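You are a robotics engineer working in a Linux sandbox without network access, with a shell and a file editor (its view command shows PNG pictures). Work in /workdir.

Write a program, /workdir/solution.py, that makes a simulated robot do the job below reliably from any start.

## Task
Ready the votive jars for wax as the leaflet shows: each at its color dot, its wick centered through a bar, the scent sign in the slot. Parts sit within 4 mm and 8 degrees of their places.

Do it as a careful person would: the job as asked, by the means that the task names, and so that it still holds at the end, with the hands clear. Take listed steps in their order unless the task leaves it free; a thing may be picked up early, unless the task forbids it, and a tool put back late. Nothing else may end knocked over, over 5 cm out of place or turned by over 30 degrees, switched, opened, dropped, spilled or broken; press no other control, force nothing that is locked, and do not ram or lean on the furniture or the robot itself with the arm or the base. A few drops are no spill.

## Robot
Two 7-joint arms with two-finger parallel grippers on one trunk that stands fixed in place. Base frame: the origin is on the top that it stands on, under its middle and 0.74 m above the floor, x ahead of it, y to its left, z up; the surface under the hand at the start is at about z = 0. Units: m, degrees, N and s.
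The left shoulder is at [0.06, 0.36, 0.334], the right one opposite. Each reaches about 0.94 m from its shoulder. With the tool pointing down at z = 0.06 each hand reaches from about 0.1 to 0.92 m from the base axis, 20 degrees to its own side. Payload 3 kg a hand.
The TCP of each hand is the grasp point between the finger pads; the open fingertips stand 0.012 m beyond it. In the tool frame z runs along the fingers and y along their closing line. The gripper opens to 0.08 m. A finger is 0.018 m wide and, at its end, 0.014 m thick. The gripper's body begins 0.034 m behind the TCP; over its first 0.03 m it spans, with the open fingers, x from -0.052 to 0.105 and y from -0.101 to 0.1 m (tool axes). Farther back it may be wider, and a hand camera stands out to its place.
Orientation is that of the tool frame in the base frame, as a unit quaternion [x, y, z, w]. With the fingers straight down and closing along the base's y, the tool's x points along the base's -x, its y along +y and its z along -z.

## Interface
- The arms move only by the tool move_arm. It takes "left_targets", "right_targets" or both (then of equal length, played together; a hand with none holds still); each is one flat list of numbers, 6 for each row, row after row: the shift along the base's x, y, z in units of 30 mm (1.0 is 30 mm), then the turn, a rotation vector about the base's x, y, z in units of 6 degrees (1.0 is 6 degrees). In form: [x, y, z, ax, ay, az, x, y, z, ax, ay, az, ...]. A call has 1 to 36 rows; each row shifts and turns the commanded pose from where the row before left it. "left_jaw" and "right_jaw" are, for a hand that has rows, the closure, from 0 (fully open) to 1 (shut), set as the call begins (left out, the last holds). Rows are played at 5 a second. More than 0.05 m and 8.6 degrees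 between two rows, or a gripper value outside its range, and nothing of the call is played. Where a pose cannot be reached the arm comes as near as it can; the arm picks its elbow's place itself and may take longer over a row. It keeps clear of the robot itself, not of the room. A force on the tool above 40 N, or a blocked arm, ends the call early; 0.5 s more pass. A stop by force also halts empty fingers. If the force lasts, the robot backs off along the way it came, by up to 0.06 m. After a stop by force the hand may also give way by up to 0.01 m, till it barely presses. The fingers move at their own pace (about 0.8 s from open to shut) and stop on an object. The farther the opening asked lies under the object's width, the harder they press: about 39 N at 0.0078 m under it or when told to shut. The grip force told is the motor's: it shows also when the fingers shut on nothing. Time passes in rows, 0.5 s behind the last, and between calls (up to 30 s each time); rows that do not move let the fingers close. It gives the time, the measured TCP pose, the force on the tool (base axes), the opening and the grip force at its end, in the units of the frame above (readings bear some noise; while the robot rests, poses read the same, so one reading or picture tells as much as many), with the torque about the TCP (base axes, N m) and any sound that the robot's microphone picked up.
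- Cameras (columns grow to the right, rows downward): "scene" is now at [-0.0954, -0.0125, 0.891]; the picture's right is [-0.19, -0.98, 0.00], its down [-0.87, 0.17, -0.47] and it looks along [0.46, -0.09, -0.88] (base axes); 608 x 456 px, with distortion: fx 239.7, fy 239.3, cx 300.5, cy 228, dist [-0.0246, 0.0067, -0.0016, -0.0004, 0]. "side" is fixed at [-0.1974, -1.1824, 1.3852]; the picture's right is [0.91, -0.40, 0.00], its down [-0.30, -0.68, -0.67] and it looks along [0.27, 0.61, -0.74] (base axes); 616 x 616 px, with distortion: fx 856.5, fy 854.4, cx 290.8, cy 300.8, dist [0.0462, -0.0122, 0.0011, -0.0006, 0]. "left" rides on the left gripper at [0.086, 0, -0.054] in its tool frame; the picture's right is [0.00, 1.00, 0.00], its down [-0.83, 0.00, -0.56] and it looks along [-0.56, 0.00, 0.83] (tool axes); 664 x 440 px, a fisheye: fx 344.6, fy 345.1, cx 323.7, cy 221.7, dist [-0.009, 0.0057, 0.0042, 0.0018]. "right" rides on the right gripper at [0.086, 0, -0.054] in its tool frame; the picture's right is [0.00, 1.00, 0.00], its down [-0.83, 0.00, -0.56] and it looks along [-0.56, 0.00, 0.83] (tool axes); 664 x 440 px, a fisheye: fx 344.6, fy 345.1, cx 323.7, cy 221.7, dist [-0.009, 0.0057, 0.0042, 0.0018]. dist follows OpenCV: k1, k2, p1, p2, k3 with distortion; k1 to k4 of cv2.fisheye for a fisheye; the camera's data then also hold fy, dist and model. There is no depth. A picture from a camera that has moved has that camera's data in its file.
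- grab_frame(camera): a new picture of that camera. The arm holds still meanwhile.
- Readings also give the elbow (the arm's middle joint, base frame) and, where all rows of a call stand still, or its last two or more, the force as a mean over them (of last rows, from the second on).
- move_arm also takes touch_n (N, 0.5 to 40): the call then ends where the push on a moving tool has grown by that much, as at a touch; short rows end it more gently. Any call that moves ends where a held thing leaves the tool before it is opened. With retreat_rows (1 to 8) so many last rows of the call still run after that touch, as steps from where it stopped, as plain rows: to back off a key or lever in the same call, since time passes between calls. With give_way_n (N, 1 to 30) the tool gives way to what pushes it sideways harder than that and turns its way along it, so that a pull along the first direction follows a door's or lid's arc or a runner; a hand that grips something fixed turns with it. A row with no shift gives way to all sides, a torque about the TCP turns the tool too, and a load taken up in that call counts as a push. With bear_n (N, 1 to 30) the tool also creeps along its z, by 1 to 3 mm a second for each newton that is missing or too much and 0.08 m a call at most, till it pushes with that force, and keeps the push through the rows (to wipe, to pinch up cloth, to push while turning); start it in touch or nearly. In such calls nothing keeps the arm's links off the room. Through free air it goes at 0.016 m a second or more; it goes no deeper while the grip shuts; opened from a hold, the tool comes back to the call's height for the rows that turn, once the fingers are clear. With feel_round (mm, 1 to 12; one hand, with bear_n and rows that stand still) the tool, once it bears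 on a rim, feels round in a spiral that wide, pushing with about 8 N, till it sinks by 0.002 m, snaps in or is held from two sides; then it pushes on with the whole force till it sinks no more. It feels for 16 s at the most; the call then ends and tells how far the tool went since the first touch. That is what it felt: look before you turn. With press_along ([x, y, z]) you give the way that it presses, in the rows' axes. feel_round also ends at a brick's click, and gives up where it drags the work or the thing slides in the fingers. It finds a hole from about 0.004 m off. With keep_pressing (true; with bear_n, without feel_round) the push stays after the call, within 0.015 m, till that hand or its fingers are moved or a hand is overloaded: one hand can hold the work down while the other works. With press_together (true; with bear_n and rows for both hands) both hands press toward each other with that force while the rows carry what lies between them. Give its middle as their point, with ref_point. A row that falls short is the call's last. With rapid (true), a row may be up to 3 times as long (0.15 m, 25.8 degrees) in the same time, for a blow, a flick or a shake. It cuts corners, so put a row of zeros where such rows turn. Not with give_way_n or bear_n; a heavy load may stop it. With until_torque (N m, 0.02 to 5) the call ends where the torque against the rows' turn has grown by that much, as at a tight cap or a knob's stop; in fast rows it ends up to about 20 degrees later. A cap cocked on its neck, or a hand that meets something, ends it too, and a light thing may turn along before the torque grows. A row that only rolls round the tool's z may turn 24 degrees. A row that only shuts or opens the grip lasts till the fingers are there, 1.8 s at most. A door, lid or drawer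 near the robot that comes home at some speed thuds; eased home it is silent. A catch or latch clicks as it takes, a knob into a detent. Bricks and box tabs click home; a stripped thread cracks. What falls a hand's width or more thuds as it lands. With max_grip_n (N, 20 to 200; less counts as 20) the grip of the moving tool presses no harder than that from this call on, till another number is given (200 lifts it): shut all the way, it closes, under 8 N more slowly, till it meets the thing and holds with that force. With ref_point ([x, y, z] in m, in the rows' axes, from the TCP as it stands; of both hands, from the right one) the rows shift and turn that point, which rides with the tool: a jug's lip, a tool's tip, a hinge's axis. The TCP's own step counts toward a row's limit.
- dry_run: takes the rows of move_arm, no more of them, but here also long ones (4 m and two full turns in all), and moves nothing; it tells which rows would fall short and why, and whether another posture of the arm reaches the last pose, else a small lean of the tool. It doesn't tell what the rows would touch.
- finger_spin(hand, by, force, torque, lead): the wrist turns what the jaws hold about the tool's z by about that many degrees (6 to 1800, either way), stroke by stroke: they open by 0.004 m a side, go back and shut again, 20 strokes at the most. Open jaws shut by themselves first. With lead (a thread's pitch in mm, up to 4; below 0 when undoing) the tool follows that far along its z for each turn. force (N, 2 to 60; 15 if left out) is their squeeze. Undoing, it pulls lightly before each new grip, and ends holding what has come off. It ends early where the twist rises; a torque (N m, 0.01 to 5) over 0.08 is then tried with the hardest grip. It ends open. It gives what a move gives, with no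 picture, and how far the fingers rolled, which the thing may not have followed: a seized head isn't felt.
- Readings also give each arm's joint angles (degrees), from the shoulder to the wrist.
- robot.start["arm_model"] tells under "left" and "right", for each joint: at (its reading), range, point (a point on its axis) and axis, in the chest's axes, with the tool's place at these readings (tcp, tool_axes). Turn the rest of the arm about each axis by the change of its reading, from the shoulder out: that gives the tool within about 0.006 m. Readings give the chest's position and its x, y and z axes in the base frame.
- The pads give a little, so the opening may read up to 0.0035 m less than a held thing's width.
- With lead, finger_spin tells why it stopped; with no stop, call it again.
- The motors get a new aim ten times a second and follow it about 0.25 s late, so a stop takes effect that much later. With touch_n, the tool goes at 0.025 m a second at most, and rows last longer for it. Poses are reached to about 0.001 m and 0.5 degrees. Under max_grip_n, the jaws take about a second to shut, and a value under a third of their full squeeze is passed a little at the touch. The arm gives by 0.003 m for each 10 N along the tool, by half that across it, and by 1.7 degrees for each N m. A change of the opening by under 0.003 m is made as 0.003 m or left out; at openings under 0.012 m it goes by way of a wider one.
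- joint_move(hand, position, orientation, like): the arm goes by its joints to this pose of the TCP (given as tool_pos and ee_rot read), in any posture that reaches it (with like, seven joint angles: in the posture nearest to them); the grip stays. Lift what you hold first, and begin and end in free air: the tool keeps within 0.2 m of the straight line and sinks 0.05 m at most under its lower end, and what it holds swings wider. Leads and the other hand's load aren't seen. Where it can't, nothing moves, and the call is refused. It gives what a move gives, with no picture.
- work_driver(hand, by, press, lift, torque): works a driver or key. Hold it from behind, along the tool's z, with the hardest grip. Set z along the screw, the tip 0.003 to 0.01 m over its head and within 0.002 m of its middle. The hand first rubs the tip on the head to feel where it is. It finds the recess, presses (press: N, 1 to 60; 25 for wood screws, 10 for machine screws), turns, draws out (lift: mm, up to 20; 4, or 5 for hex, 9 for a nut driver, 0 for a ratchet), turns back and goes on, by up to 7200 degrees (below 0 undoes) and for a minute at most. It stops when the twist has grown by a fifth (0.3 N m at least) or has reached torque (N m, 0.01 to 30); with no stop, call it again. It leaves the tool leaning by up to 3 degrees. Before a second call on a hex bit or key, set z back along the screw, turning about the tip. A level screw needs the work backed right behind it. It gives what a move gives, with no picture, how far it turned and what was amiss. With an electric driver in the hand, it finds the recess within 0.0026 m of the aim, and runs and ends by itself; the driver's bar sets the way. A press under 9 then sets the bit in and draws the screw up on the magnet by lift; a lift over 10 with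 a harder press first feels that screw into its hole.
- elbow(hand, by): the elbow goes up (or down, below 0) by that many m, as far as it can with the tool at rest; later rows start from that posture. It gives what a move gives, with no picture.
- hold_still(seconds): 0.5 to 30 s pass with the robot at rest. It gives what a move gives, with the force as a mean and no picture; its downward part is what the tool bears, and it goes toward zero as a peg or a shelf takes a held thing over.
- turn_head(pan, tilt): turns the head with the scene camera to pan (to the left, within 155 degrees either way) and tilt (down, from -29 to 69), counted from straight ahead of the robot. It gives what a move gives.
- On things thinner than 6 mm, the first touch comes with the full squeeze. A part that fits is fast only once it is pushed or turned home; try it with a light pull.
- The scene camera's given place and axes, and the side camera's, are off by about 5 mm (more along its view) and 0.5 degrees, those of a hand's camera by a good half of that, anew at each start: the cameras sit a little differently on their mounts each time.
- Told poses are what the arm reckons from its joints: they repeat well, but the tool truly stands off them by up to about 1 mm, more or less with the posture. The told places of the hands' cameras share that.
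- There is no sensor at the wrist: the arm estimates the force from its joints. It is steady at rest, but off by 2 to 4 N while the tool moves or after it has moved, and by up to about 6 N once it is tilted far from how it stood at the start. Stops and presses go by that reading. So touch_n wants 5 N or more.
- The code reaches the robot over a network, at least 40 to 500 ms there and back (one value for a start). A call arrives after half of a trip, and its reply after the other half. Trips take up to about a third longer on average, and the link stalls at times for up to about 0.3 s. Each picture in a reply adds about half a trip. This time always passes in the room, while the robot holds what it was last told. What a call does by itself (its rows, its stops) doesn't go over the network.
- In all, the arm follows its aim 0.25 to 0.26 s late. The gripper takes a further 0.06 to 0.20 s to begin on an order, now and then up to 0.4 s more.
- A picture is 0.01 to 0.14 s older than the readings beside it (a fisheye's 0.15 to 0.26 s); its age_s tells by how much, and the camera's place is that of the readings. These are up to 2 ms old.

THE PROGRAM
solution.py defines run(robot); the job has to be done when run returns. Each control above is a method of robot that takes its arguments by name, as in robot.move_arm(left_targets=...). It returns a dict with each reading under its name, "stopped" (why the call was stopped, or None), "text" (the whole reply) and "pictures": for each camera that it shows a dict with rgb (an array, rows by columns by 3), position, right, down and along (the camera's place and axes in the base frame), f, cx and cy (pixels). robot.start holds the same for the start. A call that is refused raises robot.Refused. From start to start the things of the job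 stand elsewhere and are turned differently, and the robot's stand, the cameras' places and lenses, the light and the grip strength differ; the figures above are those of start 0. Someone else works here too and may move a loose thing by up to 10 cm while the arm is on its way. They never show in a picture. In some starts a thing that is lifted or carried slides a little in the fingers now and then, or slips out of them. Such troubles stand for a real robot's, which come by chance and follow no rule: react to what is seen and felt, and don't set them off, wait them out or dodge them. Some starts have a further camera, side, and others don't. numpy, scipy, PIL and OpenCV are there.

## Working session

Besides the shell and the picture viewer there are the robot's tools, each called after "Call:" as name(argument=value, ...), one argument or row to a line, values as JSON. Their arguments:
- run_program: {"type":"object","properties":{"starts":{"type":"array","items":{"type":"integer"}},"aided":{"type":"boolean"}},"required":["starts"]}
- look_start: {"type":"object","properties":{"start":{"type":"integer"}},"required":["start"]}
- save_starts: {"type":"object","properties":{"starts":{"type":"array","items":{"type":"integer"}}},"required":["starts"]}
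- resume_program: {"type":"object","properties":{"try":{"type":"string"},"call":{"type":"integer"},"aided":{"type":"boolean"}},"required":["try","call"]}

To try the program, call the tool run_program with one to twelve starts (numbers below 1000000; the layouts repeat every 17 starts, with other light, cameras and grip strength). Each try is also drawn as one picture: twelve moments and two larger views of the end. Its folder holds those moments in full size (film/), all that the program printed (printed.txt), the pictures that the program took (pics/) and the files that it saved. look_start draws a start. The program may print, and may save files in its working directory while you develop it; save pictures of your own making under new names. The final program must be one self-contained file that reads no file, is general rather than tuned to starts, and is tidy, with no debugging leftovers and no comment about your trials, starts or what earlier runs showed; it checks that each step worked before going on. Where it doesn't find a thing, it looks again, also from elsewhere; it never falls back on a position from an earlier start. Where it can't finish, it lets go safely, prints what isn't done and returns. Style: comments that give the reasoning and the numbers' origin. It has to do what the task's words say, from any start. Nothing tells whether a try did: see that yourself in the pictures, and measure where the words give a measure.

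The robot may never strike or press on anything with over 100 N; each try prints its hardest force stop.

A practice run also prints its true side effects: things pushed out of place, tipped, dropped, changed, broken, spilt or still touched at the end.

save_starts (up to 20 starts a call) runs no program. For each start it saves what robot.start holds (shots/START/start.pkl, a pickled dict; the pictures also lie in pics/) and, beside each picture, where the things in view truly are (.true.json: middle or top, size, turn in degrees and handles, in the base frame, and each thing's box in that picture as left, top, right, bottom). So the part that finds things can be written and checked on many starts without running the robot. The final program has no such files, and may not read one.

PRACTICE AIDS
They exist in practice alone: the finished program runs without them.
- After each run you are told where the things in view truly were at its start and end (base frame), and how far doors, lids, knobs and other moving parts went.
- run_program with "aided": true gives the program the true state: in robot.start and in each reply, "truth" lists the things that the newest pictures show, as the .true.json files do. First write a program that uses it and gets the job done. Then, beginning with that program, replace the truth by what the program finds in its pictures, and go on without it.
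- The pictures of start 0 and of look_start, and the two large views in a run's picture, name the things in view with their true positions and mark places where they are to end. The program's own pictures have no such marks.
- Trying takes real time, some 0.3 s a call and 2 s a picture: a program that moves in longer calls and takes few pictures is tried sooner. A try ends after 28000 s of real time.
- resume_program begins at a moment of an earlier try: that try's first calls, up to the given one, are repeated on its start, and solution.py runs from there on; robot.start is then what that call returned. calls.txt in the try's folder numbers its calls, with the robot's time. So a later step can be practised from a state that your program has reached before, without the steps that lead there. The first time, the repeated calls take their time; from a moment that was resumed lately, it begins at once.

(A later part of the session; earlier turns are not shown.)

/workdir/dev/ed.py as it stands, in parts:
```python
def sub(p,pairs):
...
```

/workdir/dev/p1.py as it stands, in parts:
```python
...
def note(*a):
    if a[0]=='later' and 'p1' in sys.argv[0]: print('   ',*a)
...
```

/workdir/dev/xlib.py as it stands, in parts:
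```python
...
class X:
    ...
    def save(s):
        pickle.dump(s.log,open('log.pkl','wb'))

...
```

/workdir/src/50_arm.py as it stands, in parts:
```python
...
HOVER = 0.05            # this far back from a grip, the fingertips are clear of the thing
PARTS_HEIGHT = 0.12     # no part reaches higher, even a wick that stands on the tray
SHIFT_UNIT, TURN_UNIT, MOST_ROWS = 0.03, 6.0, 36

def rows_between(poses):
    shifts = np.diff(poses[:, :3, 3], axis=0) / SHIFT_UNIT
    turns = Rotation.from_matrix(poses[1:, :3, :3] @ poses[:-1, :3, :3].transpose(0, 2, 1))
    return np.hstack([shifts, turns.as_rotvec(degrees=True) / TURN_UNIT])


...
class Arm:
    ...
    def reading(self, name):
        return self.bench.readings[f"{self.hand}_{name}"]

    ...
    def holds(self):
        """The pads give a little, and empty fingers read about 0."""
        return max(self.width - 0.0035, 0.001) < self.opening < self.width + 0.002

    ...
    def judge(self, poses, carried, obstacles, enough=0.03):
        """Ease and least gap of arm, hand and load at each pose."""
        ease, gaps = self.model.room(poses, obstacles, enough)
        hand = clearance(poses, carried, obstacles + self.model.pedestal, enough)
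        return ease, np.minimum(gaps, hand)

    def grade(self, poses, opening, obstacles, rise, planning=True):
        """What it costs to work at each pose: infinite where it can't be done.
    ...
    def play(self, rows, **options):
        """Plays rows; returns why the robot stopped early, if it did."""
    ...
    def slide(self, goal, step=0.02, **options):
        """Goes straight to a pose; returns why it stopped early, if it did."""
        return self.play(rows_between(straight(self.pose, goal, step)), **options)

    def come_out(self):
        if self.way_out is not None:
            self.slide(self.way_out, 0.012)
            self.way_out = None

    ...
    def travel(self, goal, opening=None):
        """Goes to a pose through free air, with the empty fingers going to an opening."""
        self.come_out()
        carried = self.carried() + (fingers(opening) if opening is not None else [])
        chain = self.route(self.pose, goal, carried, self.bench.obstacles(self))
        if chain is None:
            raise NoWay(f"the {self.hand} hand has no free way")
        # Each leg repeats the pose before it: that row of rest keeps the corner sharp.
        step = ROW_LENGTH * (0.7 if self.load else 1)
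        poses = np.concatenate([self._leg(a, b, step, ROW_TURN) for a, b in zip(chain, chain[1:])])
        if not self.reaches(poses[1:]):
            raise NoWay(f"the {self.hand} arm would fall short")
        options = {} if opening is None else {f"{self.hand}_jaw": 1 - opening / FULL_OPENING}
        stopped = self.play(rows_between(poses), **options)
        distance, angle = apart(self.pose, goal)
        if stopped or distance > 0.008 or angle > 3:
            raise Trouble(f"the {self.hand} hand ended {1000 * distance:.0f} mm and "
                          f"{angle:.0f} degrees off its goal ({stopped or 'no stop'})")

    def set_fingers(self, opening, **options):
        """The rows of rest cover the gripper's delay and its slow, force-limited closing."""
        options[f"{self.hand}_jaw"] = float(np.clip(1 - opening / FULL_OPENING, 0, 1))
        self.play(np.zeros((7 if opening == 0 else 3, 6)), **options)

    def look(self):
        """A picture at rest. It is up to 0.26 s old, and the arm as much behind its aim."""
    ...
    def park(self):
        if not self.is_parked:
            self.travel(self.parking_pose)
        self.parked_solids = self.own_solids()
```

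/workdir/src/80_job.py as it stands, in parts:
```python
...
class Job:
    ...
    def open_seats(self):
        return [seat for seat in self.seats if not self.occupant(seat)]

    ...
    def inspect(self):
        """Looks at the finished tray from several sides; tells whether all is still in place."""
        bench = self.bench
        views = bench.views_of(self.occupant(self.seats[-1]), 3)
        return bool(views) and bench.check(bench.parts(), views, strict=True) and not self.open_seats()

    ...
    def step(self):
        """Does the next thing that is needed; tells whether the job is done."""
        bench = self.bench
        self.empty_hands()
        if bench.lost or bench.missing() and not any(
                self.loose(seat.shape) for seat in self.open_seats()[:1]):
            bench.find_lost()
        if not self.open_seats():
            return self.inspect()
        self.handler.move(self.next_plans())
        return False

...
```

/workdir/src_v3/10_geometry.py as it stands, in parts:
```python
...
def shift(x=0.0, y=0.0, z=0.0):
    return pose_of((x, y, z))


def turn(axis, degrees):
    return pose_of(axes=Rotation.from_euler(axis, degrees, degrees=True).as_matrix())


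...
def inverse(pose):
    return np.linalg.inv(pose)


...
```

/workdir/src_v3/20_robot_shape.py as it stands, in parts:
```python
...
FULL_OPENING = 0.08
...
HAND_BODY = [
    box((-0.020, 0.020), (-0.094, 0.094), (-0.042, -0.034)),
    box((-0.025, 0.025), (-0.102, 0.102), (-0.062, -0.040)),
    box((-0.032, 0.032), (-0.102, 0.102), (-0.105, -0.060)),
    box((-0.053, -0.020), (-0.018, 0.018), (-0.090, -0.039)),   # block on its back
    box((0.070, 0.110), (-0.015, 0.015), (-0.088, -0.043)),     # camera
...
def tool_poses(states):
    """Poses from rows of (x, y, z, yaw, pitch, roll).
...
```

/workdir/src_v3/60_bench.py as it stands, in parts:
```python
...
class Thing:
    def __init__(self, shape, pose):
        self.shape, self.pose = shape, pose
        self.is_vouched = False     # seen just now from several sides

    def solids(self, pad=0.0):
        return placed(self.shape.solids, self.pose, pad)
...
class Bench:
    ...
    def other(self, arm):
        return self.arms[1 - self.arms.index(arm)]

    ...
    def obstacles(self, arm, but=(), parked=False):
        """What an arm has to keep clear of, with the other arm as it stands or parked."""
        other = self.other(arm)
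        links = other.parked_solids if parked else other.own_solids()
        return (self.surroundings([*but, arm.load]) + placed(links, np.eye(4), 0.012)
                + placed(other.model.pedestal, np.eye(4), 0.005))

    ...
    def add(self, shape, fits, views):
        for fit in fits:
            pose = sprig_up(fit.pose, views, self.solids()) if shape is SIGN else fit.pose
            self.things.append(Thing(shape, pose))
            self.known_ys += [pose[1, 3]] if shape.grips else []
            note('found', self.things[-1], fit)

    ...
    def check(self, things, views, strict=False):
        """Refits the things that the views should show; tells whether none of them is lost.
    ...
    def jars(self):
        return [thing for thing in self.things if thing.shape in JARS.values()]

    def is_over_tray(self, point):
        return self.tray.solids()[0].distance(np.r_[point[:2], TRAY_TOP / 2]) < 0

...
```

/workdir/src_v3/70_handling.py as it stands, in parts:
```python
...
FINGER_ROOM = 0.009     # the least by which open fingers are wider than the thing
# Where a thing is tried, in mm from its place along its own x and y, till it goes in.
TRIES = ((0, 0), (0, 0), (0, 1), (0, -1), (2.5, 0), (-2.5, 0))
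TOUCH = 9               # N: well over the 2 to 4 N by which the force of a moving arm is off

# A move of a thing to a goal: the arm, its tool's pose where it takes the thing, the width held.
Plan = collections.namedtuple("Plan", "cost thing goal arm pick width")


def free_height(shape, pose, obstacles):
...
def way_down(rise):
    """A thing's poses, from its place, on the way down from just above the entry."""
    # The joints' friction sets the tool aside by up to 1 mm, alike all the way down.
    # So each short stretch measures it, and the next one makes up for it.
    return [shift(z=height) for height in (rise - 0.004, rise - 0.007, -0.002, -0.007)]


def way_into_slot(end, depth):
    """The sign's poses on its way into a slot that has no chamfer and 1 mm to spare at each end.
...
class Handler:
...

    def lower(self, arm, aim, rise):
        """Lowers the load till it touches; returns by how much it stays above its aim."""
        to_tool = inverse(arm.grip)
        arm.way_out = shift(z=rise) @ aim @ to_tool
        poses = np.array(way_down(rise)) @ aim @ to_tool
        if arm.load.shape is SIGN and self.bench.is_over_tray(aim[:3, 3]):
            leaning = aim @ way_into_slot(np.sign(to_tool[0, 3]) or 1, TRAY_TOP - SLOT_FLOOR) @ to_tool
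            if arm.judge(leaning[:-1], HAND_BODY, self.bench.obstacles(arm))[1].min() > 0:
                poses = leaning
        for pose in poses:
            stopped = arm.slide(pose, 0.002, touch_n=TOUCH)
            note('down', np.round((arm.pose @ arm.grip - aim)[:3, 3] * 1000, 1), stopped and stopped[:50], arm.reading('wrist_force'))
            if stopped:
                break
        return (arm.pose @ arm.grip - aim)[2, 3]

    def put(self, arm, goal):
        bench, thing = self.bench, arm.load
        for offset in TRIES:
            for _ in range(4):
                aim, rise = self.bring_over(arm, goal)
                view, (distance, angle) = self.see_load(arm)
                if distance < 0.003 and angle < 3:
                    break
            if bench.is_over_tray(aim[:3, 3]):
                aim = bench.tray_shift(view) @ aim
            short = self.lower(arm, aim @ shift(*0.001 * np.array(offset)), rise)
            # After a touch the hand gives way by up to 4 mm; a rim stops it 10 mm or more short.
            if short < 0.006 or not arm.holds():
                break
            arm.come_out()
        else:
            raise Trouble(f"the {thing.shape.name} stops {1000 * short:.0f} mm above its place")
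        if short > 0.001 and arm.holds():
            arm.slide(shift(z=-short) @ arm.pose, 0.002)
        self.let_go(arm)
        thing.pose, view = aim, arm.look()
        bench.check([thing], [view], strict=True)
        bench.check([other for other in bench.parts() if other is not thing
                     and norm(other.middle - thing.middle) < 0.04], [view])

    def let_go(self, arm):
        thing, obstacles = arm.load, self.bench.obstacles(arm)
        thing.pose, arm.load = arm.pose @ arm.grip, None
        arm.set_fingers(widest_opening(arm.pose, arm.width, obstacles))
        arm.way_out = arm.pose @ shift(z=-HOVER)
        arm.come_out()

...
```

```bash
cd /workdir; python3 - <<'E'
import pickle, numpy as np
from PIL import Image
P=pickle.load(open('runs/018_start13/pics.pkl','rb'))
print(len(P))
ims=[Image.fromarray(P[i]['rgb']).crop((200,60,460,440)).resize((520,760),Image.LANCZOS) for i in (0,10,11)]
W=Image.new('RGB',(1560,760))
for i,im in enumerate(ims): W.paste(im,(520*i,0))
W.save('v/m.png')
E
grep -h -A3 -E "^\[.*plan sign" runs/016_start*/notes.txt runs/017_start*/notes.txt | grep plan; for r in runs/016_* runs/017_*; do echo $r; awk '/plan sign/{f=1} f' $r/notes.txt | grep -E "down|load" | cut -c1-110 | sed 's/\[[0-9]* p[0-9]* [0-9]*s cpu[0-9]*\]//' | head -9; done
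```

```text
12
[363 p74 548s cpu105] plan sign 2.21 right [ 0.551 -0.2909 0.0726 85.0345 15.0164 -0.1059] -> [ 0.408 -0.1204 0.01 ]
[285 p59 384s cpu47] plan sign 2.28 right [ 0.4677 -0.5242 0.0724 -81.858 14.9046 0.292 ] -> [ 0.4069 -0.2205 0.01 ]
[299 p60 424s cpu67] plan sign 2.52 right [ 0.4557 -0.3558 0.0702 -80.4836 15.2836 0.2098] -> [ 0.4074 -0.0191 0.01 ]
[289 p59 476s cpu84] plan sign 2.64 right [ 0.5106 -0.2353 0.0725 -62.7618 14.9403 0.089 ] -> [0.4083 0.0781 0.01 ]
[316 p65 505s cpu69] plan sign 3.37 right [ 0.4579 -0.1904 0.0731 80.2744 15.0755 0.0779] -> [0.4058 0.081 0.01 ]
[373 p77 582s cpu75] plan sign 3.07 right [ 0.4447 -0.342 0.0735 80.8247 14.5462 0.4725] -> [ 0.3581 -0.0696 0.01 ]
[295 p62 463s cpu104] plan sign 1.86 right [ 0.5322 -0.0111 0.0721 74.8595 -0.8501 -0.1482] -> [0.4084 0.2808 0.01 ]
[378 p73 575s cpu116] plan sign 1.53 right [ 0.4105 -0.0207 0.0641 -179.945 -15.0003 -0.0067] -> [0.4084 0.2808 0.01 ]
[283 p59 404s cpu64] plan sign 3.1 right [ 0.4567 -0.2258 0.0726 91.1821 -29.8665 -0.3312] -> [0.4088 0.0299 0.01 ]
[372 p74 513s cpu84] plan sign 8.31 left [ 0.2631 -0.2997 0.0157 135.551 -19.9611 -0.0149] -> [ 0.3012 -0.293 0.04 ]
[290 p60 414s cpu80] plan sign 2.82 right [ 0.5189 -0.28  0.0728 -78.8372 14.8079 -0.3184] -> [ 0.3574 -0.0197 0.01 ]
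[331 p68 463s cpu64] plan sign 2.91 right [ 0.5443 -0.2379 0.0723 72.9336 -29.8287 -0.1433] -> [ 0.4069 -0.0706 0.01 ]
[386 p73 572s cpu79] plan sign 2.15 right [ 0.5441 -0.2753 0.0729 -64.9261 14.8227 -0.1675] -> [ 0.4089 -0.0202 0.01 ]
runs/016_start0
 load sign err[-0.4 -0.3 2. ] y0.1 t0/0 s0.92c1.00n38 [-0.9 0.3 0. -0. -0. 0.1] 0.004
 load sign err[-0.2 0.1 1.8] y-0.1 t0/1 s1.00c0.98n38 [-0.1 0. 0.3 0. 0.1 -0. ] 0.004
 down [-0.2 -1.2 21.9] None [-0.4, -1.8, 1.8]
 down [-0.2 -1.8 18.1] None [-0.1, -1.4, 1.8]
 down [-0.4 -1.4 10.4] None [0.0, -1.4, 1.9]
 down [ 0.1 0.6 10.5] None [-0.8, -2.7, 1.9]
 down [0.3 1.1 4.8] None [0.1, -4.0, 3.0]
 down [0.5 1.2 0.2] stopped in row 5 (right hand): the force on the to [-0.8, -1.2, 3.0]
runs/016_start1
 load sign err[ 1. -0.4 0.3] y-0.1 t0/0 s1.00c1.00n38 [-0.9 0.3 0. -0. 0. 0. ] 0.0043
 load sign err[-0.3 -0.5 0.8] y-0.3 t0/0 s0.95c0.97n39 [-0.1 -0.1 0.2 -0. 0.1 0. ] 0.0043
 down [-0.5 -0.6 21.5] None [-1.7, 2.3, 1.4]
 down [-0.4 -2.1 18.6] None [-1.7, 1.3, 2.1]
 down [ 0.4 -1.9 10.5] None [-2.3, 1.2, 2.0]
 down [ 0.1 1.1 10.8] None [-3.2, -0.2, 2.1]
 down [-0.5 1.8 3.5] None [-1.4, 2.1, 2.9]
 down [ 0.6 1.9 -0.4] stopped in row 6 (right hand): the force on the to [-1.9, 2.6, -0.2]
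runs/016_start5
 load sign err[-0.5 -0. -1. ] y0.5 t0/0 s1.00c1.00n37 [-0.2 0.2 0. 0. -0.2 -0.2] 0.004
 load sign err[-0.5 0.5 -1. ] y-0.2 t0/0 s1.00c0.97n37 [ 0.2 -0. 0. -0. 0.3 0. ] 0.004
 down [ 0.8 -1.9 21. ] None [-0.4, 1.0, -0.8]
 down [-0.2 -1.7 18.8] None [0.0, 0.2, -0.1]
 down [ 0.6 -2.5 10.4] None [0.5, 0.2, 0.4]
 down [ 0.1 -0.7 10.7] None [0.2, -4.4, 1.0]
 down [0.4 0.8 3.8] None [2.1, -4.5, 0.4]
 down [-0.1 0.9 -0.9] stopped in row 6 (right hand): the force on the to [0.1, -2.6, 0.7]
 load bar err[-1.3 0.9 0.9] y0.2 t0/0 s0.98c0.91n41 [-0. 0.2 -0.2 0. -0.1 -0.1] 0.0176
runs/016_start6
runs/016_start7
 load sign err[ 0.7 1. -0.2] y-0.4 t0/0 s1.00c0.99n37 [-0.2 0.1 -0.1 0. -0.1 -0. ] 0.0041
 load sign err[ 0.5 -2.6 2.2] y0.5 t0/6 s1.00c1.00n37 SLID [-2. 0.1 1.6 -0. 0.2 0.1] 0.004
 down [ 1. -1.3 21.2] None [0.2, -1.9, 0.4]
 down [-0.5 -1.2 18.5] None [-0.5, -3.4, 0.4]
 down [ 0.1 -1.6 13.2] stopped in row 5 (right hand): the force on the to [0.1, -1.4, 1.3]
 load sign err[ 0.5 -1.6 1.8] y-0.1 t0/6 s0.89c1.00n38 [-0.1 0.2 0. -0. -0.2 0.2] 0.0041
 down [-0.2 -0.8 20.7] None [-1.4, -2.8, -0.9]
 down [ 0.2 -1.7 18.7] None [-0.3, -1.0, 0.7]
 down [ 0.2 -1.7 13.8] None [-1.2, 0.1, 4.5]
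runs/016_start8
 load sign err[-1.6 -0.6 2. ] y-0.2 t1/1 s1.00c1.00n38 [ 0.7 0.6 0.1 -0. 0.8 0.1] 0.0039
 load sign err[-1.1 -0.5 2.2] y0.1 t0/0 s1.00c0.84n38 [-0.2 0. 0.1 0. -0.3 -0. ] 0.0039
 down [ 1.1 -2.7 21.8] None [0.9, 0.1, -0.3]
 down [-0.5 -1.6 17.8] None [2.1, -1.4, -0.1]
 down [-0.3 -1.8 15.6] stopped in row 4 (right hand): the force on the to [0.9, -0.6, 0.2]
 load sign err[-1.6 0. 1.2] y-0.0 t0/0 s1.00c0.90n38 [ 0. -0. 0. -0. 0. 0.1] 0.0039
 down [ 1. -2.1 21.9] None [1.3, -0.9, -1.0]
 down [-0.7 -2. 17.6] None [1.4, -1.7, -0.2]
 down [ 0.1 -1.7 15.8] stopped in row 4 (right hand): the force on the to [0.8, -1.3, 1.3]
runs/017_start11
 load sign err[-0.9 1.4 0.4] y0.3 t0/1 s0.97c1.00n39 [ 0.4 0.9 0.1 -0. 0.1 -0. ] 0.0044
 load sign err[-0.7 0.1 0.8] y-0.1 t0/1 s1.00c1.00n39 [ 0. -0. 0.1 -0. 0. 0. ] 0.0044
 down [-0.1 -2.4 20.5] None [0.5, 0.2, 0.4]
 down [-0.4 -1.6 19. ] None [0.8, -0.9, 2.3]
 down [-0.2 -1.9 10.3] None [-0.7, 0.2, 2.5]
 down [ 0.1 0.5 10.3] None [-0.1, -3.6, 2.8]
 down [0.4 2.3 4.8] None [-0.8, -0.7, 0.7]
 down [ 0.3 2.1 -0.5] stopped in row 6 (right hand): the force on the to [0.2, 0.3, 1.9]
runs/017_start12
 load sign err[0.2 1. 0.1] y0.4 t1/0 s1.00c0.86n57 [-0.3 1. 0.2 -0. 0.1 0.1] 0.0041
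 load sign err[0.3 0.6 0.1] y-0.1 t0/1 s0.95c0.97n58 [-0.3 0. 0. 0. -0. 0. ] 0.0041
 down [-2. 1.9 21.8] None [1.1, -0.5, -1.2]
 down [ 0.5 1.4 18.2] None [0.8, -0.7, -1.3]
 down [ 0.9 2.2 14.8] None [1.0, -0.9, 6.4]
 down [-0.3 2. 15.4] None [1.8, 3.6, 10.0]
 down [ 0.7 1.1 12.8] stopped in row 5 (right hand): the force on the to [1.3, -0.4, -0.4
 load sign err[0.1 1.3 0.4] y-0.4 t1/1 s0.93c0.97n57 [-0.2 0.1 -0.1 0.3 -0.2 0.1] 0.0041
 down [-0.4 1.9 22. ] None [0.4, -0.2, -0.5]
runs/017_start13
 load sign err[0. 1.3 0.6] y0.2 t0/0 s0.97c0.87n39 [ 0.3 0.8 -0.1 0.1 -0.2 -0. ] 0.004
 load sign err[-0.2 1.2 1.4] y0.0 t1/0 s0.95c0.84n39 [ 0.2 0. -0.1 -0.1 -0.1 0.1] 0.004
 down [-0.7 2. 22.4] None [0.0, 0.0, -0.8]
 down [-0.3 1. 17.9] None [0.3, -0.3, -0.3]
 down [ 0.3 1.4 16.2] stopped in row 4 (right hand): the force on the to [-0.4, -1.5, 0.2]
 load sign err[-0.3 0.9 1. ] y0.0 t0/1 s0.95c0.87n38 [ 0.1 0.1 -0. -0. -0. -0. ] 0.004
 down [-0.3 1.7 22.1] None [0.0, -1.3, 0.3]
 down [-0.1 1.3 17.8] None [0.3, -1.3, 1.1]
 down [-0. 1.5 15.9] stopped in row 4 (right hand): the force on the to [0.4, -0.3, 0.4]
runs/017_start14
 load sign err[-0.5 0.9 0.6] y-0.4 t1/0 s1.00c0.99n38 [ 0.1 0.1 -0.1 -0. 0.3 0. ] 0.004
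 load sign err[-0.2 -0.9 0.3] y-0.1 t0/0 s1.00c0.99n38 [ 0.1 -0. -0.1 0. 0.2 -0.1] 0.004
 down [ 0.6 -1. 21.5] None [-0.7, 0.1, -1.5]
 down [ 1.4 -2.3 18.7] None [-0.3, 1.2, -1.1]
 down [-0.2 -2.6 15.9] stopped in row 5 (right hand): the force on the to [-0.8, 1.3, -0.4
 load sign err[-0.1 -0.4 0.3] y-0.1 t1/1 s1.00c0.97n38 [-0.2 0. 0. 0. -0.3 -0. ] 0.004
 down [-0.3 -2.4 21.7] None [-0.7, 0.8, -1.1]
 down [ 0.2 -2.5 19.1] None [-0.8, 0.7, -0.9]
 down [ 0.5 -1.6 10. ] None [-1.1, 1.2, -0.2]
runs/017_start15
runs/017_start16
 load sign err[-0.8 -0.3 2. ] y-0.2 t0/0 s1.00c0.83n35 [ 0.2 -0.2 0.1 0.1 0.1 -0.1] 0.004
 load sign err[-0.5 -1. 1.9] y0.1 t0/0 s0.95c0.80n37 [ 0.1 0. 0. 0. 0. -0. ] 0.004
 down [ 0.9 2.3 21.2] None [-1.6, -1.0, -1.6]
 down [-0.4 1.6 18. ] None [-1.6, -0.1, -2.2]
 down [-0. 2.3 16.3] stopped in row 4 (right hand): the force on the to [-0.8, -2.0, -0.5]
 load sign err[-1.1 -0.3 1.6] y0.1 t0/1 s0.94c0.84n35 [-0.1 0.1 -0. -0.1 0.1 0.1] 0.004
 down [ 1. 0.7 21.6] None [-1.3, -2.4, -2.5]
 down [-0.7 2.6 17.6] None [-0.2, -2.4, -1.9]
 down [ 0.4 2.1 16.8] stopped in row 4 (right hand): the force on the to [-1.2, -2.4, -1.6
runs/017_start6
runs/017_start9
 load sign err[1.5 0.2 1.2] y-0.1 t0/0 s1.00c0.99n38 [-0.9 0.5 -0.1 -0. -0.1 0. ] 0.004
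 load sign err[1.3 1.5 1.1] y-0.3 t0/0 s1.00c0.97n38 [-0.8 -0.1 0.1 -0. -0.1 0. ] 0.004
 down [-1.4 -0.6 21.3] None [-1.2, -1.3, -0.1]
 down [-0.5 -1.9 18.3] None [-1.1, -0.6, 1.3]
 down [ 0.8 -1.7 15.5] stopped in row 4 (right hand): the force on the to [-0.9, -0.7, 1.6
 load sign err[1.1 1.4 1.1] y0.0 t0/1 s1.00c0.98n38 [-0.1 -0. 0.3 -0. 0.1 0.1] 0.004
 down [-1.7 -0.6 20.9] None [-0.8, -0.7, -0.3]
 down [-0.3 -2. 18.9] None [-0.9, 0.8, -0.7]
 down [ 0.7 -2.1 15.2] stopped in row 5 (right hand): the force on the to [-1.1, 1.0, 1.2]
```

View /workdir/v/m.png

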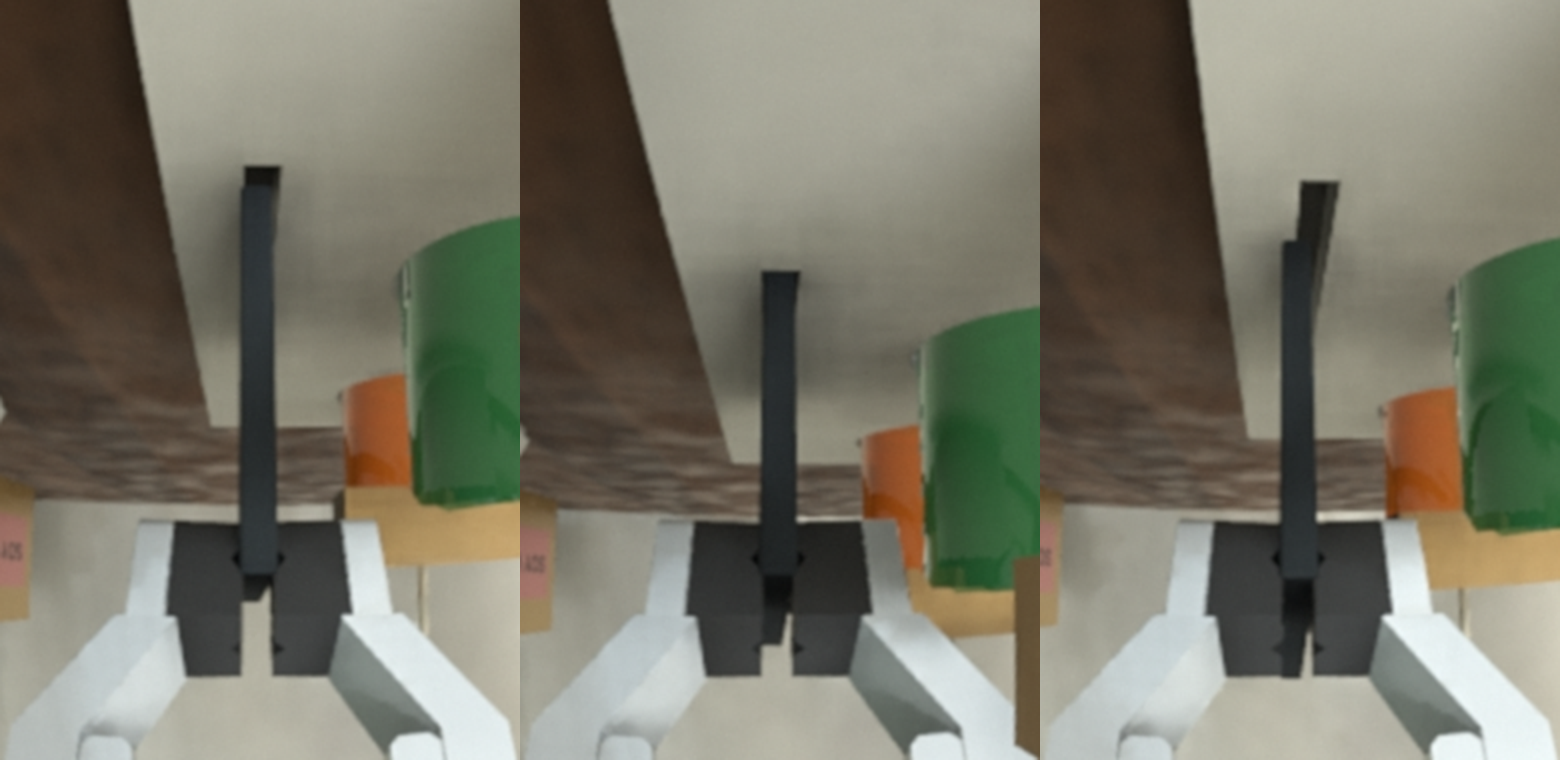

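```bash
cd /workdir; cat > solution.py <<'E'
import numpy as np, pickle
def run(robot):
    np.set_printoptions(precision=2,suppress=True)
    r=robot.start; P=lambda r:np.array(r['right_tool_pos']); p0=P(r); pics=[]
    def go(r,goal,n,**k):
        d=(goal-P(r))/0.03/n
        return robot.move_arm(right_targets=[*d,0,0,0]*n,**k)
    def tr():
        f=robot.grab_frame(camera='right'); pics.append(f['pictures']['right'])
        T=f['truth']; s=[t for t in T if 'scent sign' in t['name']][0]
        if len(pics)==1: print([t for t in T if 'tray' in t['name'] or 'sign' in t['name']])
        return f"{np.array(s['centre'])*1000} yaw {s['yaw']} tilt {s['tilt']}"
    print('p0',p0*1000)
    for dx,dy in ((-1,0),(-0.7,0),(-1,2),(-0.6,2),(-1.4,2),(-1,5)):
        g=p0+(dx/1000,dy/1000,0)
        r=go(r,g+(0,0,0.003),2); r=go(r,g,2,touch_n=9); r=robot.hold_still(seconds=0.5); a=P(r)
        print(dx,dy,'hover',(a-p0)*1000,tr())
        r=go(r,g-(0,0,0.007),4,touch_n=9); st=r['stopped']; f=r['right_wrist_force']; r=robot.hold_still(seconds=0.5)
        print('   end',(P(r)-p0)*1000,tr(),f,st and st[:200])
        r=go(r,P(r)*(1,1,0)+(0,0,p0[2]+0.003),3)
    pickle.dump(pics,open('pics.pkl','wb'))
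E
```

```text
(no output)
```

Call:
resume_program(
  try="017_start13",
  call=302,
  aided=true,
)

```text
start 13: the program ran to its end; ended at 470 s after 48 calls; force stops 0; side effects: scent sign is still touched; picture: runs/019_start13/film.png
truly, at the start (base frame, m): amber votive jar middle [0.214, 0.151, 0.031], turned -61.0 degrees; tabbed wick middle [0.12, -0.064, 0.045], turned -86.0 degrees; wick bar middle [0.39, -0.198, 0.007], turned 57.0 degrees; green votive jar middle [0.443, 0.223, 0.031], turned -179.0 degrees; tabbed wick middle [0.241, -0.204, 0.045], turned -114.0 degrees; wick bar middle [0.414, -0.315, 0.007], turned 163.0 degrees; blue votive jar middle [0.324, 0.382, 0.031], turned -178.0 degrees; tabbed wick middle [0.271, -0.356, 0.045], turned -79.0 degrees; wick bar middle [0.45, -0.392, 0.007], turned 166.0 degrees; scent sign middle [0.455, -0.194, 0.038], turned -89.0 degrees; leaflet middle [0.608, 0.012, 0.133], turned -96.0 degrees; scent oil tin middle [0.699, -0.47, 0.055], turned 0.0 degrees; sign block middle [0.455, -0.194, 0.013], turned -89.0 degrees; soy wax box middle [0.689, 0.53, 0.07], turned -84.0 degrees
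truly, at the end (base frame, m): amber votive jar middle [0.349, 0.13, 0.041], turned 14.0 degrees; tabbed wick middle [0.35, 0.031, 0.063], turned -93.0 degrees; wick bar middle [0.35, 0.03, 0.075], turned 180.0 degrees; green votive jar middle [0.35, 0.031, 0.041], turned -179.0 degrees; tabbed wick middle [0.35, -0.07, 0.063], turned -119.0 degrees; wick bar middle [0.349, 0.129, 0.075], turned 0.0 degrees; blue votive jar middle [0.349, -0.07, 0.041], turned 168.0 degrees; tabbed wick middle [0.35, 0.13, 0.063], turned -83.0 degrees; wick bar middle [0.349, -0.07, 0.075], turned 179.0 degrees; scent sign middle [0.407, 0.034, 0.06], turned -90.0 degrees; leaflet middle [0.608, 0.012, 0.133], turned -96.0 degrees; sign block middle [0.455, -0.194, 0.013], turned -89.0 degrees
p0 [407.9  -5.9  88.9]
[{'name': 'scent sign', 'centre': [0.407, 0.028, 0.057], 'size': [0.08, 0.005, 0.06], 'yaw': -90.0, 'tilt': 5, 'foot_top_z': [0.024, 0.09]}, {'name': 'sign block', 'centre': [0.455, -0.194, 0.013], 'size': [0.094, 0.032, 0.026], 'yaw': -89.0, 'tilt': 0, 'foot_top_z': [0.0, 0.026]}]
-1 0 hover [-1.4 -0.6  0. ] [407.  28.  57.] yaw -90.0 tilt 5
   end [-0.4  0.1 -7. ] [408.  29.  50.] yaw -90.0 tilt 5 [-1.4, 0.0, -0.1] None
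-0.7 0 hover [-0.4 -0.1  0.2] [408.  29.  57.] yaw -90.0 tilt 5
   end [-0.6  0.  -1.9] [408.  29.  55.] yaw -90.0 tilt 5 [-0.9, 0.6, 1.1] stopped in row 4 (right hand): the force on the tool changed by as much as was asked; the commanded pose now lies on the row's line, as far along as the tool got
-1 2 hover [-1.4  2.1 -0.4] [407.  31.  56.] yaw -90.0 tilt 5
   end [-1.4  2.3 -6.2] [407.  31.  51.] yaw -90.0 tilt 5 [-0.5, 0.1, 0.4] None
-0.6 2 hover [-1.  2. -1.] [408.  31.  56.] yaw -90.0 tilt 5
   end [-0.2  2.  -6.8] [408.  31.  50.] yaw -90.0 tilt 5 [-1.4, -0.1, -0.2] None
-1.4 2 hover [-1.5  1.5  0.2] [407.  30.  57.] yaw -90.0 tilt 5
   end [-1.6  1.6 -1.8] [407.  30.  55.] yaw -90.0 tilt 5 [-1.7, 0.0, 1.2] stopped in row 4 (right hand): the force on the tool changed by as much as was asked; the commanded pose now lies on the row's line, as far along as the tool got
-1 5 hover [-0.4  5.1  0.2] [408.  34.  57.] yaw -90.0 tilt 5
   end [-0.7  4.5 -7.2] [408.  33.  50.] yaw -90.0 tilt 5 [-1.2, -1.0, 1.0] None
```

```bash
cd /workdir; cat > solution.py <<'E'
import numpy as np, pickle
def run(robot):
    np.set_printoptions(precision=1,suppress=True)
    r=robot.start; P=lambda r:np.array(r['right_tool_pos']); p0=P(r); pics=[]
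    def go(r,goal,n,**k):
        d=(goal-P(r))/0.03/n
        return robot.move_arm(right_targets=[*d,0,0,0]*n,**k)
    def tr(r):
        f=robot.grab_frame(camera='right'); pics.append(f['pictures']['right'])
        T=f['truth']; s=[t for t in T if 'scent sign' in t['name']][0]
        return f"{(np.array(s['centre'])-P(r))*1000} y{s['yaw']} t{s['tilt']}"
    for err in (0.8,-0.8,1.2,-1.2,1.6,-1.6,2.1,-2.1,1,-1):
        g=p0+((-0.9+err)/1000,0.001,0)
        r=go(r,g+(0,0,0.003),2); r=go(r,g,2,touch_n=9)
        r=go(r,g-(0,0,0.007),4,touch_n=9); a=P(r)
        if not r['stopped']: print(err,'straight in')
        else:
            n=32; t=np.arange(n+1)/n
            x=2.5*np.sin(4*np.pi*t); z=-2.5*t
            rows=np.zeros((n,6)); rows[:,0]=np.diff(x)/30; rows[:,2]=np.diff(z)/30
            r=robot.move_arm(right_targets=rows.ravel().tolist()); b=P(r); f=r['right_wrist_force']
            r=go(r,P(r)*(1,1,0)+(0,0,p0[2]-0.007),3,touch_n=9)
            print(err,'touch',(a-p0)*1000,'wiggled',(b-p0)*1000,f,'end',(P(r)-p0)*1000,bool(r['stopped']),r['right_wrist_force'],end=' ')
        r=go(r,P(r)*(1,1,0)+(0,0,p0[2]+0.003),3); print(tr(r))
E
```

```text
(no output)
```

Call:
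resume_program(
  try="017_start13",
  call=302,
  aided=true,
)

```text
start 13: the program ran to its end; ended at 558 s after 70 calls; force stops 0; side effects: scent sign is still touched; picture: runs/020_start13/film.png
truly, at the start (base frame, m): amber votive jar middle [0.214, 0.151, 0.031], turned -61.0 degrees; tabbed wick middle [0.12, -0.064, 0.045], turned -86.0 degrees; wick bar middle [0.39, -0.198, 0.007], turned 57.0 degrees; green votive jar middle [0.443, 0.223, 0.031], turned -179.0 degrees; tabbed wick middle [0.241, -0.204, 0.045], turned -114.0 degrees; wick bar middle [0.414, -0.315, 0.007], turned 163.0 degrees; blue votive jar middle [0.324, 0.382, 0.031], turned -178.0 degrees; tabbed wick middle [0.271, -0.356, 0.045], turned -79.0 degrees; wick bar middle [0.45, -0.392, 0.007], turned 166.0 degrees; scent sign middle [0.455, -0.194, 0.038], turned -89.0 degrees; leaflet middle [0.608, 0.012, 0.133], turned -96.0 degrees; scent oil tin middle [0.699, -0.47, 0.055], turned 0.0 degrees; sign block middle [0.455, -0.194, 0.013], turned -89.0 degrees; soy wax box middle [0.689, 0.53, 0.07], turned -84.0 degrees
truly, at the end (base frame, m): amber votive jar middle [0.349, 0.13, 0.041], turned 14.0 degrees; tabbed wick middle [0.35, 0.031, 0.063], turned -93.0 degrees; wick bar middle [0.35, 0.03, 0.075], turned 180.0 degrees; green votive jar middle [0.35, 0.031, 0.041], turned -179.0 degrees; tabbed wick middle [0.35, -0.07, 0.063], turned -119.0 degrees; wick bar middle [0.349, 0.129, 0.075], turned 0.0 degrees; blue votive jar middle [0.349, -0.07, 0.041], turned 168.0 degrees; tabbed wick middle [0.35, 0.13, 0.063], turned -83.0 degrees; wick bar middle [0.349, -0.07, 0.075], turned 179.0 degrees; scent sign middle [0.407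, 0.029, 0.06], turned -90.0 degrees; leaflet middle [0.608, 0.012, 0.133], turned -96.0 degrees; sign block middle [0.455, -0.194, 0.013], turned -89.0 degrees
0.8 touch [ 0.2  1.1 -1.6] wiggled [-0.6  1.  -1.7] [-2.0, -1.5, 9.6] end [-0.2  1.2 -2.2] True [-0.9, 0.4, 0.5] [ -0.1  34.6 -31.6] y-90.0 t4
-0.8 touch [-1.5  0.8 -1.9] wiggled [-1.5  1.2 -5.2] [-1.1, -1.1, -0.4] end [-1.5  1.1 -7.1] False [-0.8, -0.2, -0.4] [  0.6  33.8 -32.2] y-90.0 t4
1.2 touch [ 0.6  0.8 -1.9] wiggled [ 0.2  0.3 -2.2] [-1.8, 0.0, 8.8] end [ 0.6  0.4 -2.2] True [-1.3, -1.3, 0.5] [  0.8  34.1 -31.6] y-90.0 t4
-1.2 touch [-2.3  1.1 -2.4] wiggled [-2.6  1.  -5.2] [-0.2, -0.6, -0.3] end [-2.3  0.9 -7.2] False [-1.0, -0.9, -0.2] [  1.6  33.7 -32.7] y-90.0 t4
1.6 touch [ 1.3  0.5 -1.9] wiggled [ 0.2  0.6 -2.2] [-2.0, -1.4, 8.6] end [ 0.6  0.6 -2.3] True [-1.9, -1.1, 0.6] [  0.2  34.1 -32.7] y-90.0 t3
-1.6 touch [-2.5  1.2 -2.4] wiggled [-2.7  0.9 -5.5] [-0.2, -0.4, -1.2] end [-2.5  0.9 -6.5] False [-1.0, -0.3, 0.3] [  1.5  34.  -33.2] y-90.0 t4
2.1 touch [ 1.5  1.3 -2. ] wiggled [ 0.8  0.9 -2.1] [-2.0, -1.5, 9.3] end [ 1.   0.9 -2.1] True [0.2, -1.0, 0.4] [  0.9  34.  -32.5] y-90.0 t3
-2.1 touch [-2.6  0.8 -2.2] wiggled [-2.8  0.9 -5.2] [0.3, -0.1, -0.3] end [-2.4  0.8 -6.7] False [-0.7, -0.6, -0.4] [  1.5  33.9 -32.7] y-90.0 t3
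1 touch [ 0.4  0.7 -1.8] wiggled [-0.4  0.5 -2.1] [-1.3, -0.4, 9.2] end [ 0.   0.6 -2.1] True [-1.5, -1.0, 0.7] [  1.2  33.4 -32.7] y-90.0 t3
-1 touch [-1.3  1.5 -2.2] wiggled [-2.   0.8 -5.2] [-1.7, 0.7, 0.0] end [-1.7  0.8 -7.7] False [-1.3, -0.2, 0.2] [  0.9  33.9 -32.8] y-90.0 t3
```

```bash
cd /workdir/dev; cat ed.py; cat > /tmp/e1.py <<'E'
import sys; sys.path.insert(0,'/workdir/dev')
from ed import sub
sub('50_arm.py',[
('''        options = {} if opening is None else {f"{self.hand}_jaw": 1 - opening / FULL_OPENING}
        stopped = self.play(rows_between(poses), **options)''','''        stopped = self.play(rows_between(poses), **({} if opening is None else self.jaw(opening)))'''),
('''    def set_fingers(self, opening, **options):
        """The rows of rest cover the gripper's delay and its slow, force-limited closing."""
        options[f"{self.hand}_jaw"] = float(np.clip(1 - opening / FULL_OPENING, 0, 1))
        self.play(np.zeros((7 if opening == 0 else 3, 6)), **options)
''','''    def jaw(self, opening):
        return {f"{self.hand}_jaw": float(np.clip(1 - opening / FULL_OPENING, 0, 1))}

    def set_fingers(self, opening, **options):
        """The rows of rest cover the gripper's delay and its slow, force-limited closing."""
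        self.play(np.zeros((7 if opening == 0 else 3, 6)), **self.jaw(opening), **options)
'''),
('''    def come_out(self):''','''    def feel_down(self, poses):
        """Goes gently through poses till something stops it; tells whether nothing did."""
        for pose in poses:
            stopped = self.slide(pose, 0.002, touch_n=TOUCH)
            note('down', np.round((self.pose - poses[-1])[:3, 3] * 1000, 1), stopped and stopped[:20], self.reading('wrist_force'))
            # A call that ends just short of the touch force leaves the arm bent by 2 to 3 mm.
            if stopped or (self.pose - pose)[2, 3] > 0.002:
                return False
        return True

    def come_out(self):'''),
('''SHIFT_UNIT, TURN_UNIT''','''TOUCH = 9               # N: well over the 2 to 4 N by which the force of a moving arm is off
SHIFT_UNIT, TURN_UNIT'''),
])
sub('70_handling.py',[
(('# Where a thing is tried','# A move of a thing'),'''# Where a thing is tried, in mm from its place along its own x and y, till it goes in.
TRIES = ((0, 0), (0, 0), (2, 0), (-2, 0), (0, 1.5), (0, -1.5))
# The slot is 1 mm wider than the sign, which is no more than the arm's scatter. So each try
# of the sign is a series of light dips, this many mm to its side.
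DIPS = (0, 0.4, -0.4, 0.8, -0.8, 1.2, -1.2, 1.6, -1.6)
SEATED = 0.006          # after a touch the hand gives way by up to 4 mm; a rim is 10 mm higher

'''),
(('    def lower(self','    def put(self'),'''    def lower(self, arm, aim, rise):
        """Lowers the load till it touches; returns by how much it stays above its aim."""
        to_tool, way, dips = inverse(arm.grip), way_down(rise), [0]
        arm.way_out = shift(z=rise) @ aim @ to_tool
        tracks = [way @ aim]
        if arm.load.shape is SIGN and self.bench.is_over_tray(aim[:3, 3]):
            leaning = aim @ way_into_slot(np.sign(to_tool[0, 3]) or 1, TRAY_TOP - SLOT_FLOOR)
            gaps = arm.judge(leaning[:-1] @ to_tool, HAND_BODY, self.bench.obstacles(arm))[1]
            tracks = [(leaning if gaps.min() > 0 else tracks[0]) @ shift(y=dip / 1000) for dip in DIPS]
        for index, track in enumerate(tracks):
            if index:
                arm.slide(shift(z=0.005) @ arm.pose)
            arm.feel_down(track @ to_tool)
            short = (arm.pose @ arm.grip - aim)[2, 3]
            if short < SEATED or not arm.holds():
                break
        return short

'''),
('''        to_tool, way, dips = inverse(arm.grip), way_down(rise), [0]
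''','''        to_tool, tracks = inverse(arm.grip), [way_down(rise) @ aim]
'''),
('''        tracks = [way @ aim]
''',''),
('''            # After a touch the hand gives way by up to 4 mm; a rim stops it 10 mm or more short.
            if short < 0.006 or not arm.holds():
''','''            # A wick or a bar can be caught only 35 mm or more up, so less than
            # that is a slide in the fingers, which the camera may miss.
            if short < (0.02 if thing.shape in (WICK, BAR) else SEATED) or not arm.holds():
'''),
('''            arm.slide(shift(z=-short) @ arm.pose, 0.002)''','''            arm.slide(shift(z=-min(short, 0.003)) @ arm.pose, 0.002)'''),
('''    def let_go(self, arm):''','''    def feel_mouth(self, jar):
        """A glass jar looks much alike from both ends, so shut fingers feel which one is up."""
        bench = self.bench
        # The tips, 0.012 m beyond the TCP, go 0.01 m deep.
        poses = tool_poses([(*jar.middle + (JAR_HEIGHT / 2 + 0.002) * UP, yaw, 0, 0)
                            for yaw in range(0, 360, 15)])
        costs = [(cost, arm, pose) for arm in bench.arms for cost, pose in zip(
            arm.grade(poses, 0, bench.obstacles(arm, [jar], parked=True), 0), poses)]
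        cost, arm, pose = min(costs, key=lambda each: each[0])
        if np.isinf(cost):
            return
        bench.other(arm).park()
        arm.travel(pose @ shift(z=-HOVER), 0.0)
        if bench.check([jar], [arm.look()], strict=True):
            arm.way_out = arm.pose
            is_open = arm.feel_down([shift(*(jar.middle - pose[:3, 3])[:2]) @ pose])
            arm.come_out()
            if is_open != (jar.pose[2, 2] > 0):
                jar.pose = jar.pose @ shift(z=JAR_HEIGHT) @ turn("y", 180)
            jar.has_fallen = False
            note('mouth', jar, is_open)

    def let_go(self, arm):'''),
])
sub('60_bench.py',[
('''        self.is_vouched = False     # seen just now from several sides
''','''        self.is_vouched = False     # seen just now from several sides
        self.has_fallen = False     # and so it isn't sure which way up it is
'''),
('''            self.things.append(Thing(shape, pose))
''','''            self.things.append(Thing(shape, pose))
            self.things[-1].has_fallen = pose[2, 2] < 0.95 or fit.sharp < 0.8
'''),
])
sub('80_job.py',[
('''        if not self.open_seats():
            return self.inspect()
''','''        for jar in bench.jars():
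            if jar.has_fallen and abs(jar.pose[2, 2]) > 0.98:
                with contextlib.suppress(NoWay):
                    self.handler.feel_mouth(jar)
        if not self.open_seats():
            return self.inspect()
'''),
])
E
python3 /tmp/e1.py; grep -n "def tool_poses" -A12 ../src/20_robot_shape.py; grep -n "def fingers" -A14 ../src/20_robot_shape.py; cat p1.py; cat ../runs/017_start15/notes.txt | grep -E "later|TROUBLE|plan|found" | cut -c1-170 | head -40
```

```text
def sub(p,pairs):
    p='/workdir/src/'+p; s=open(p).read()
    for a,b in pairs:
        if isinstance(a,tuple):
            i=s.index(a[0]); j=s.index(a[1],i) if a[1] else len(s); s=s[:i]+b+s[j:]
        else:
            assert s.count(a)==1,(p,a,s.count(a)); s=s.replace(a,b)
    open(p,'w').write(s)
46:def tool_poses(states):
47-    """Poses from rows of (x, y, z, yaw, pitch, roll).
48-
49-    All angles zero is fingers down with the camera toward the robot. Pitch turns
50-    about the closing line; above zero it lifts the camera over the fingertips.
51-    """
52-    states = np.atleast_2d(states)
53-    poses = np.tile(np.eye(4), (len(states), 1, 1))
54-    angles = states[:, 3:] * (1, 1, -1)
55-    poses[:, :3, :3] = Rotation.from_euler("ZYX", angles, degrees=True).as_matrix() @ TOOL_DOWN
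56-    poses[:, :3, 3] = states[:, :3]
57-    return poses
58-
32:def fingers(opening):
33-    return [solid.at(turn("z", side) @ shift(y=opening / 2))
34-            for solid in FINGER for side in (0, 180)]
35-
36-
37-def share_in_view(points, opening):
38-    """The share of these points (tool frame) that the hand's camera sees past the fingers."""
39-    local = apply(inverse(CAMERA_MOUNT), points)
40-    # The picture reaches 36 degrees above and below the camera's axis.
41-    inside = np.abs(local[:, 1]) < 0.72 * local[:, 2]
42-    screens = placed(fingers(opening), np.eye(4), 0.002)
43-    return np.mean(inside & ~hidden_from(CAMERA_MOUNT[:3, 3], points, screens))
44-
45-
46-def tool_poses(states):
# offline rehearsal of the planning, from a run's survey
from s2 import *
def note(*a):
    if a[0]=='later' and 'p1' in sys.argv[0]: print('   ',*a)
class R: pass
def bench_for(run):
    b0,vs,use,T=setup(run); r=R(); r.start=START
    job=Job(r); b=job.bench; b.things=b0.things; b.tray=b0.tray; b.unseen=[]
    b.find_supplies(use); b.add_missing(use)
    job.seats=seats_on(b.tray.pose,use)
    for a in b.arms:
        a.pose=a.parking_pose
        a.parked_solids=placed(HAND_BODY,a.pose)+[capsule(c,c+1e-3,r) for c,r in zip(a.model.posture(a.pose[None])['centres'][0],a.model.posture(a.pose[None])['radii'])]
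    return job
import off,s2
off.note=note
if __name__=='__main__':
  for run in sys.argv[1:]:
    job=bench_for(run); b=job.bench; print(run,len(b.things)); t0=time.time()
    for k in range(18):
        if not job.open_seats(): break
        P=job.next_plans()
        if not P: print('  STUCK',[s.name for s in job.open_seats()]); break
        p=P[0]; s=states_of(p.pick)[0]
        print(f"  {p.thing.shape.name:9s} {p.cost:.2f} {p.arm.hand:5s} at {s[:3]} yaw {s[3]:.0f} pitch {s[4]:.0f}", f'ASIDE {p.goal[:3,3]}' if p.goal[2,3]<0.005 or not any(p.goal is x.pose for x in job.seats) else '', f'{time.time()-t0:.0f}s')
        p.thing.pose=p.goal
        for a in b.arms: a.pose=p.pick if a is p.arm else a.parking_pose
[72 p15 102s cpu9] found amber jar err[-2. -0.3 0.2] t0/0 s0.81c0.68n509
[72 p15 102s cpu11] found green jar err[-0.7 0.4 0.4] t0/0 s0.85c0.73n632
[72 p15 102s cpu12] found blue jar err[-1.3 -0.8 1.8] t0/0 s0.87c0.79n460
[72 p15 102s cpu15] found sign block err[-1. -0.8 1. ] y-0.1 t0/0 s0.76c0.66n248
[72 p15 102s cpu15] found sign err[-1.1 -0.4 0.7] y-0.2 t0/0 s0.87c0.83n184
[72 p15 102s cpu46] found bar err[-1.2 -0.7 1. ] y-0.5 t0/0 s0.90c0.70n486
[72 p15 102s cpu46] found bar err[-0.9 -0.6 1.1] y-0.3 t0/0 s0.97c0.75n256
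[72 p15 102s cpu46] found bar err[-0.7 0.1 1.8] y0.1 t0/0 s0.80c0.70n215
[72 p15 102s cpu52] found wick err[-1.1 -0.8 0.8] t0/0 s0.98c0.84n205
[72 p15 102s cpu52] found wick err[-1.7 -0.7 0.5] t0/0 s0.99c0.87n192
[72 p15 102s cpu52] found wick err[-1.7 -1.1 0.4] t0/0 s0.97c0.76n164
[72 p15 102s cpu62] later bar [ 0.4838 -0.1197 0.01 ] inf
[72 p15 102s cpu64] plan green jar 0.07 left [ 0.4413 0.2263 0.0504 -14.9714 14.9664 -0.06 ] -> [ 0.3479 -0.0203 0.01 ]
[95 p20 170s cpu65] plan amber jar 0.32 left [ 0.2829 0.2306 0.0502 -29.9193 29.9137 -0.158 ] -> [0.348 0.0797 0.01 ]
[119 p25 206s cpu67] plan blue jar 0.47 left [ 0.2919 0.3743 0.0504 0.1061 29.8326 -0.1611] -> [ 0.3479 -0.1203 0.01 ]
[142 p30 246s cpu73] plan wick 0.18 left [ 0.2964 -0.2735 0.0815 -75.0103 -0.2126 0.1869] -> [ 0.3479 -0.1203 0.018 ]
[166 p35 293s cpu78] plan wick 0.25 left [ 0.1892 -0.2012 0.0815 -15.0275 15.0188 0.0482] -> [0.348 0.0797 0.018 ]
[189 p40 337s cpu81] plan wick 0.33 left [ 0.3271 -0.3489 0.081 -105.0163 -15.2237 -0.0452] -> [ 0.3479 -0.0203 0.018 ]
[203 p43 360s cpu81] TROUBLE the left hand ended 242 mm and 38 degrees off its goal (stopped in row 4 (left hand): the held thing left the tool; the commanded pose is now
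[221 p47 389s cpu86] found wick err[-1. -0.6 0.4] t0/0 s0.94c0.70n227
[221 p47 389s cpu91] plan wick 0.31 left [ 0.33 -0.3226 0.0814 29.997 15.0328 -0.0153] -> [ 0.3479 -0.0203 0.018 ]
[246 p52 444s cpu93] plan bar 0.94 left [ 0.3726 -0.32  0.0185 -22.7517 -15.0672 0.0733] -> [ 0.3479 -0.1203 0.068 ]
[270 p57 488s cpu95] plan bar 2.11 left [ 0.3076 -0.4011 0.0182 -108.3489 -14.9872 0.0611] -> [ 0.3479 -0.0203 0.068 ]
[294 p62 529s cpu96] TROUBLE no arm has a way to take the next part
[294 p62 529s cpu96] TROUBLE no arm has a way to take the next part
[294 p62 529s cpu96] TROUBLE no arm has a way to take the next part
[294 p62 529s cpu96] TROUBLE no arm has a way to take the next part
[294 p62 529s cpu96] TROUBLE no arm has a way to take the next part
[294 p62 529s cpu97] TROUBLE no arm has a way to take the next part
[294 p62 529s cpu97] TROUBLE no arm has a way to take the next part
[294 p62 529s cpu97] TROUBLE no arm has a way to take the next part
[294 p62 529s cpu97] TROUBLE no arm has a way to take the next part
[294 p62 529s cpu97] TROUBLE no arm has a way to take the next part
[294 p62 529s cpu97] TROUBLE final no arm has a way to take the next part
```

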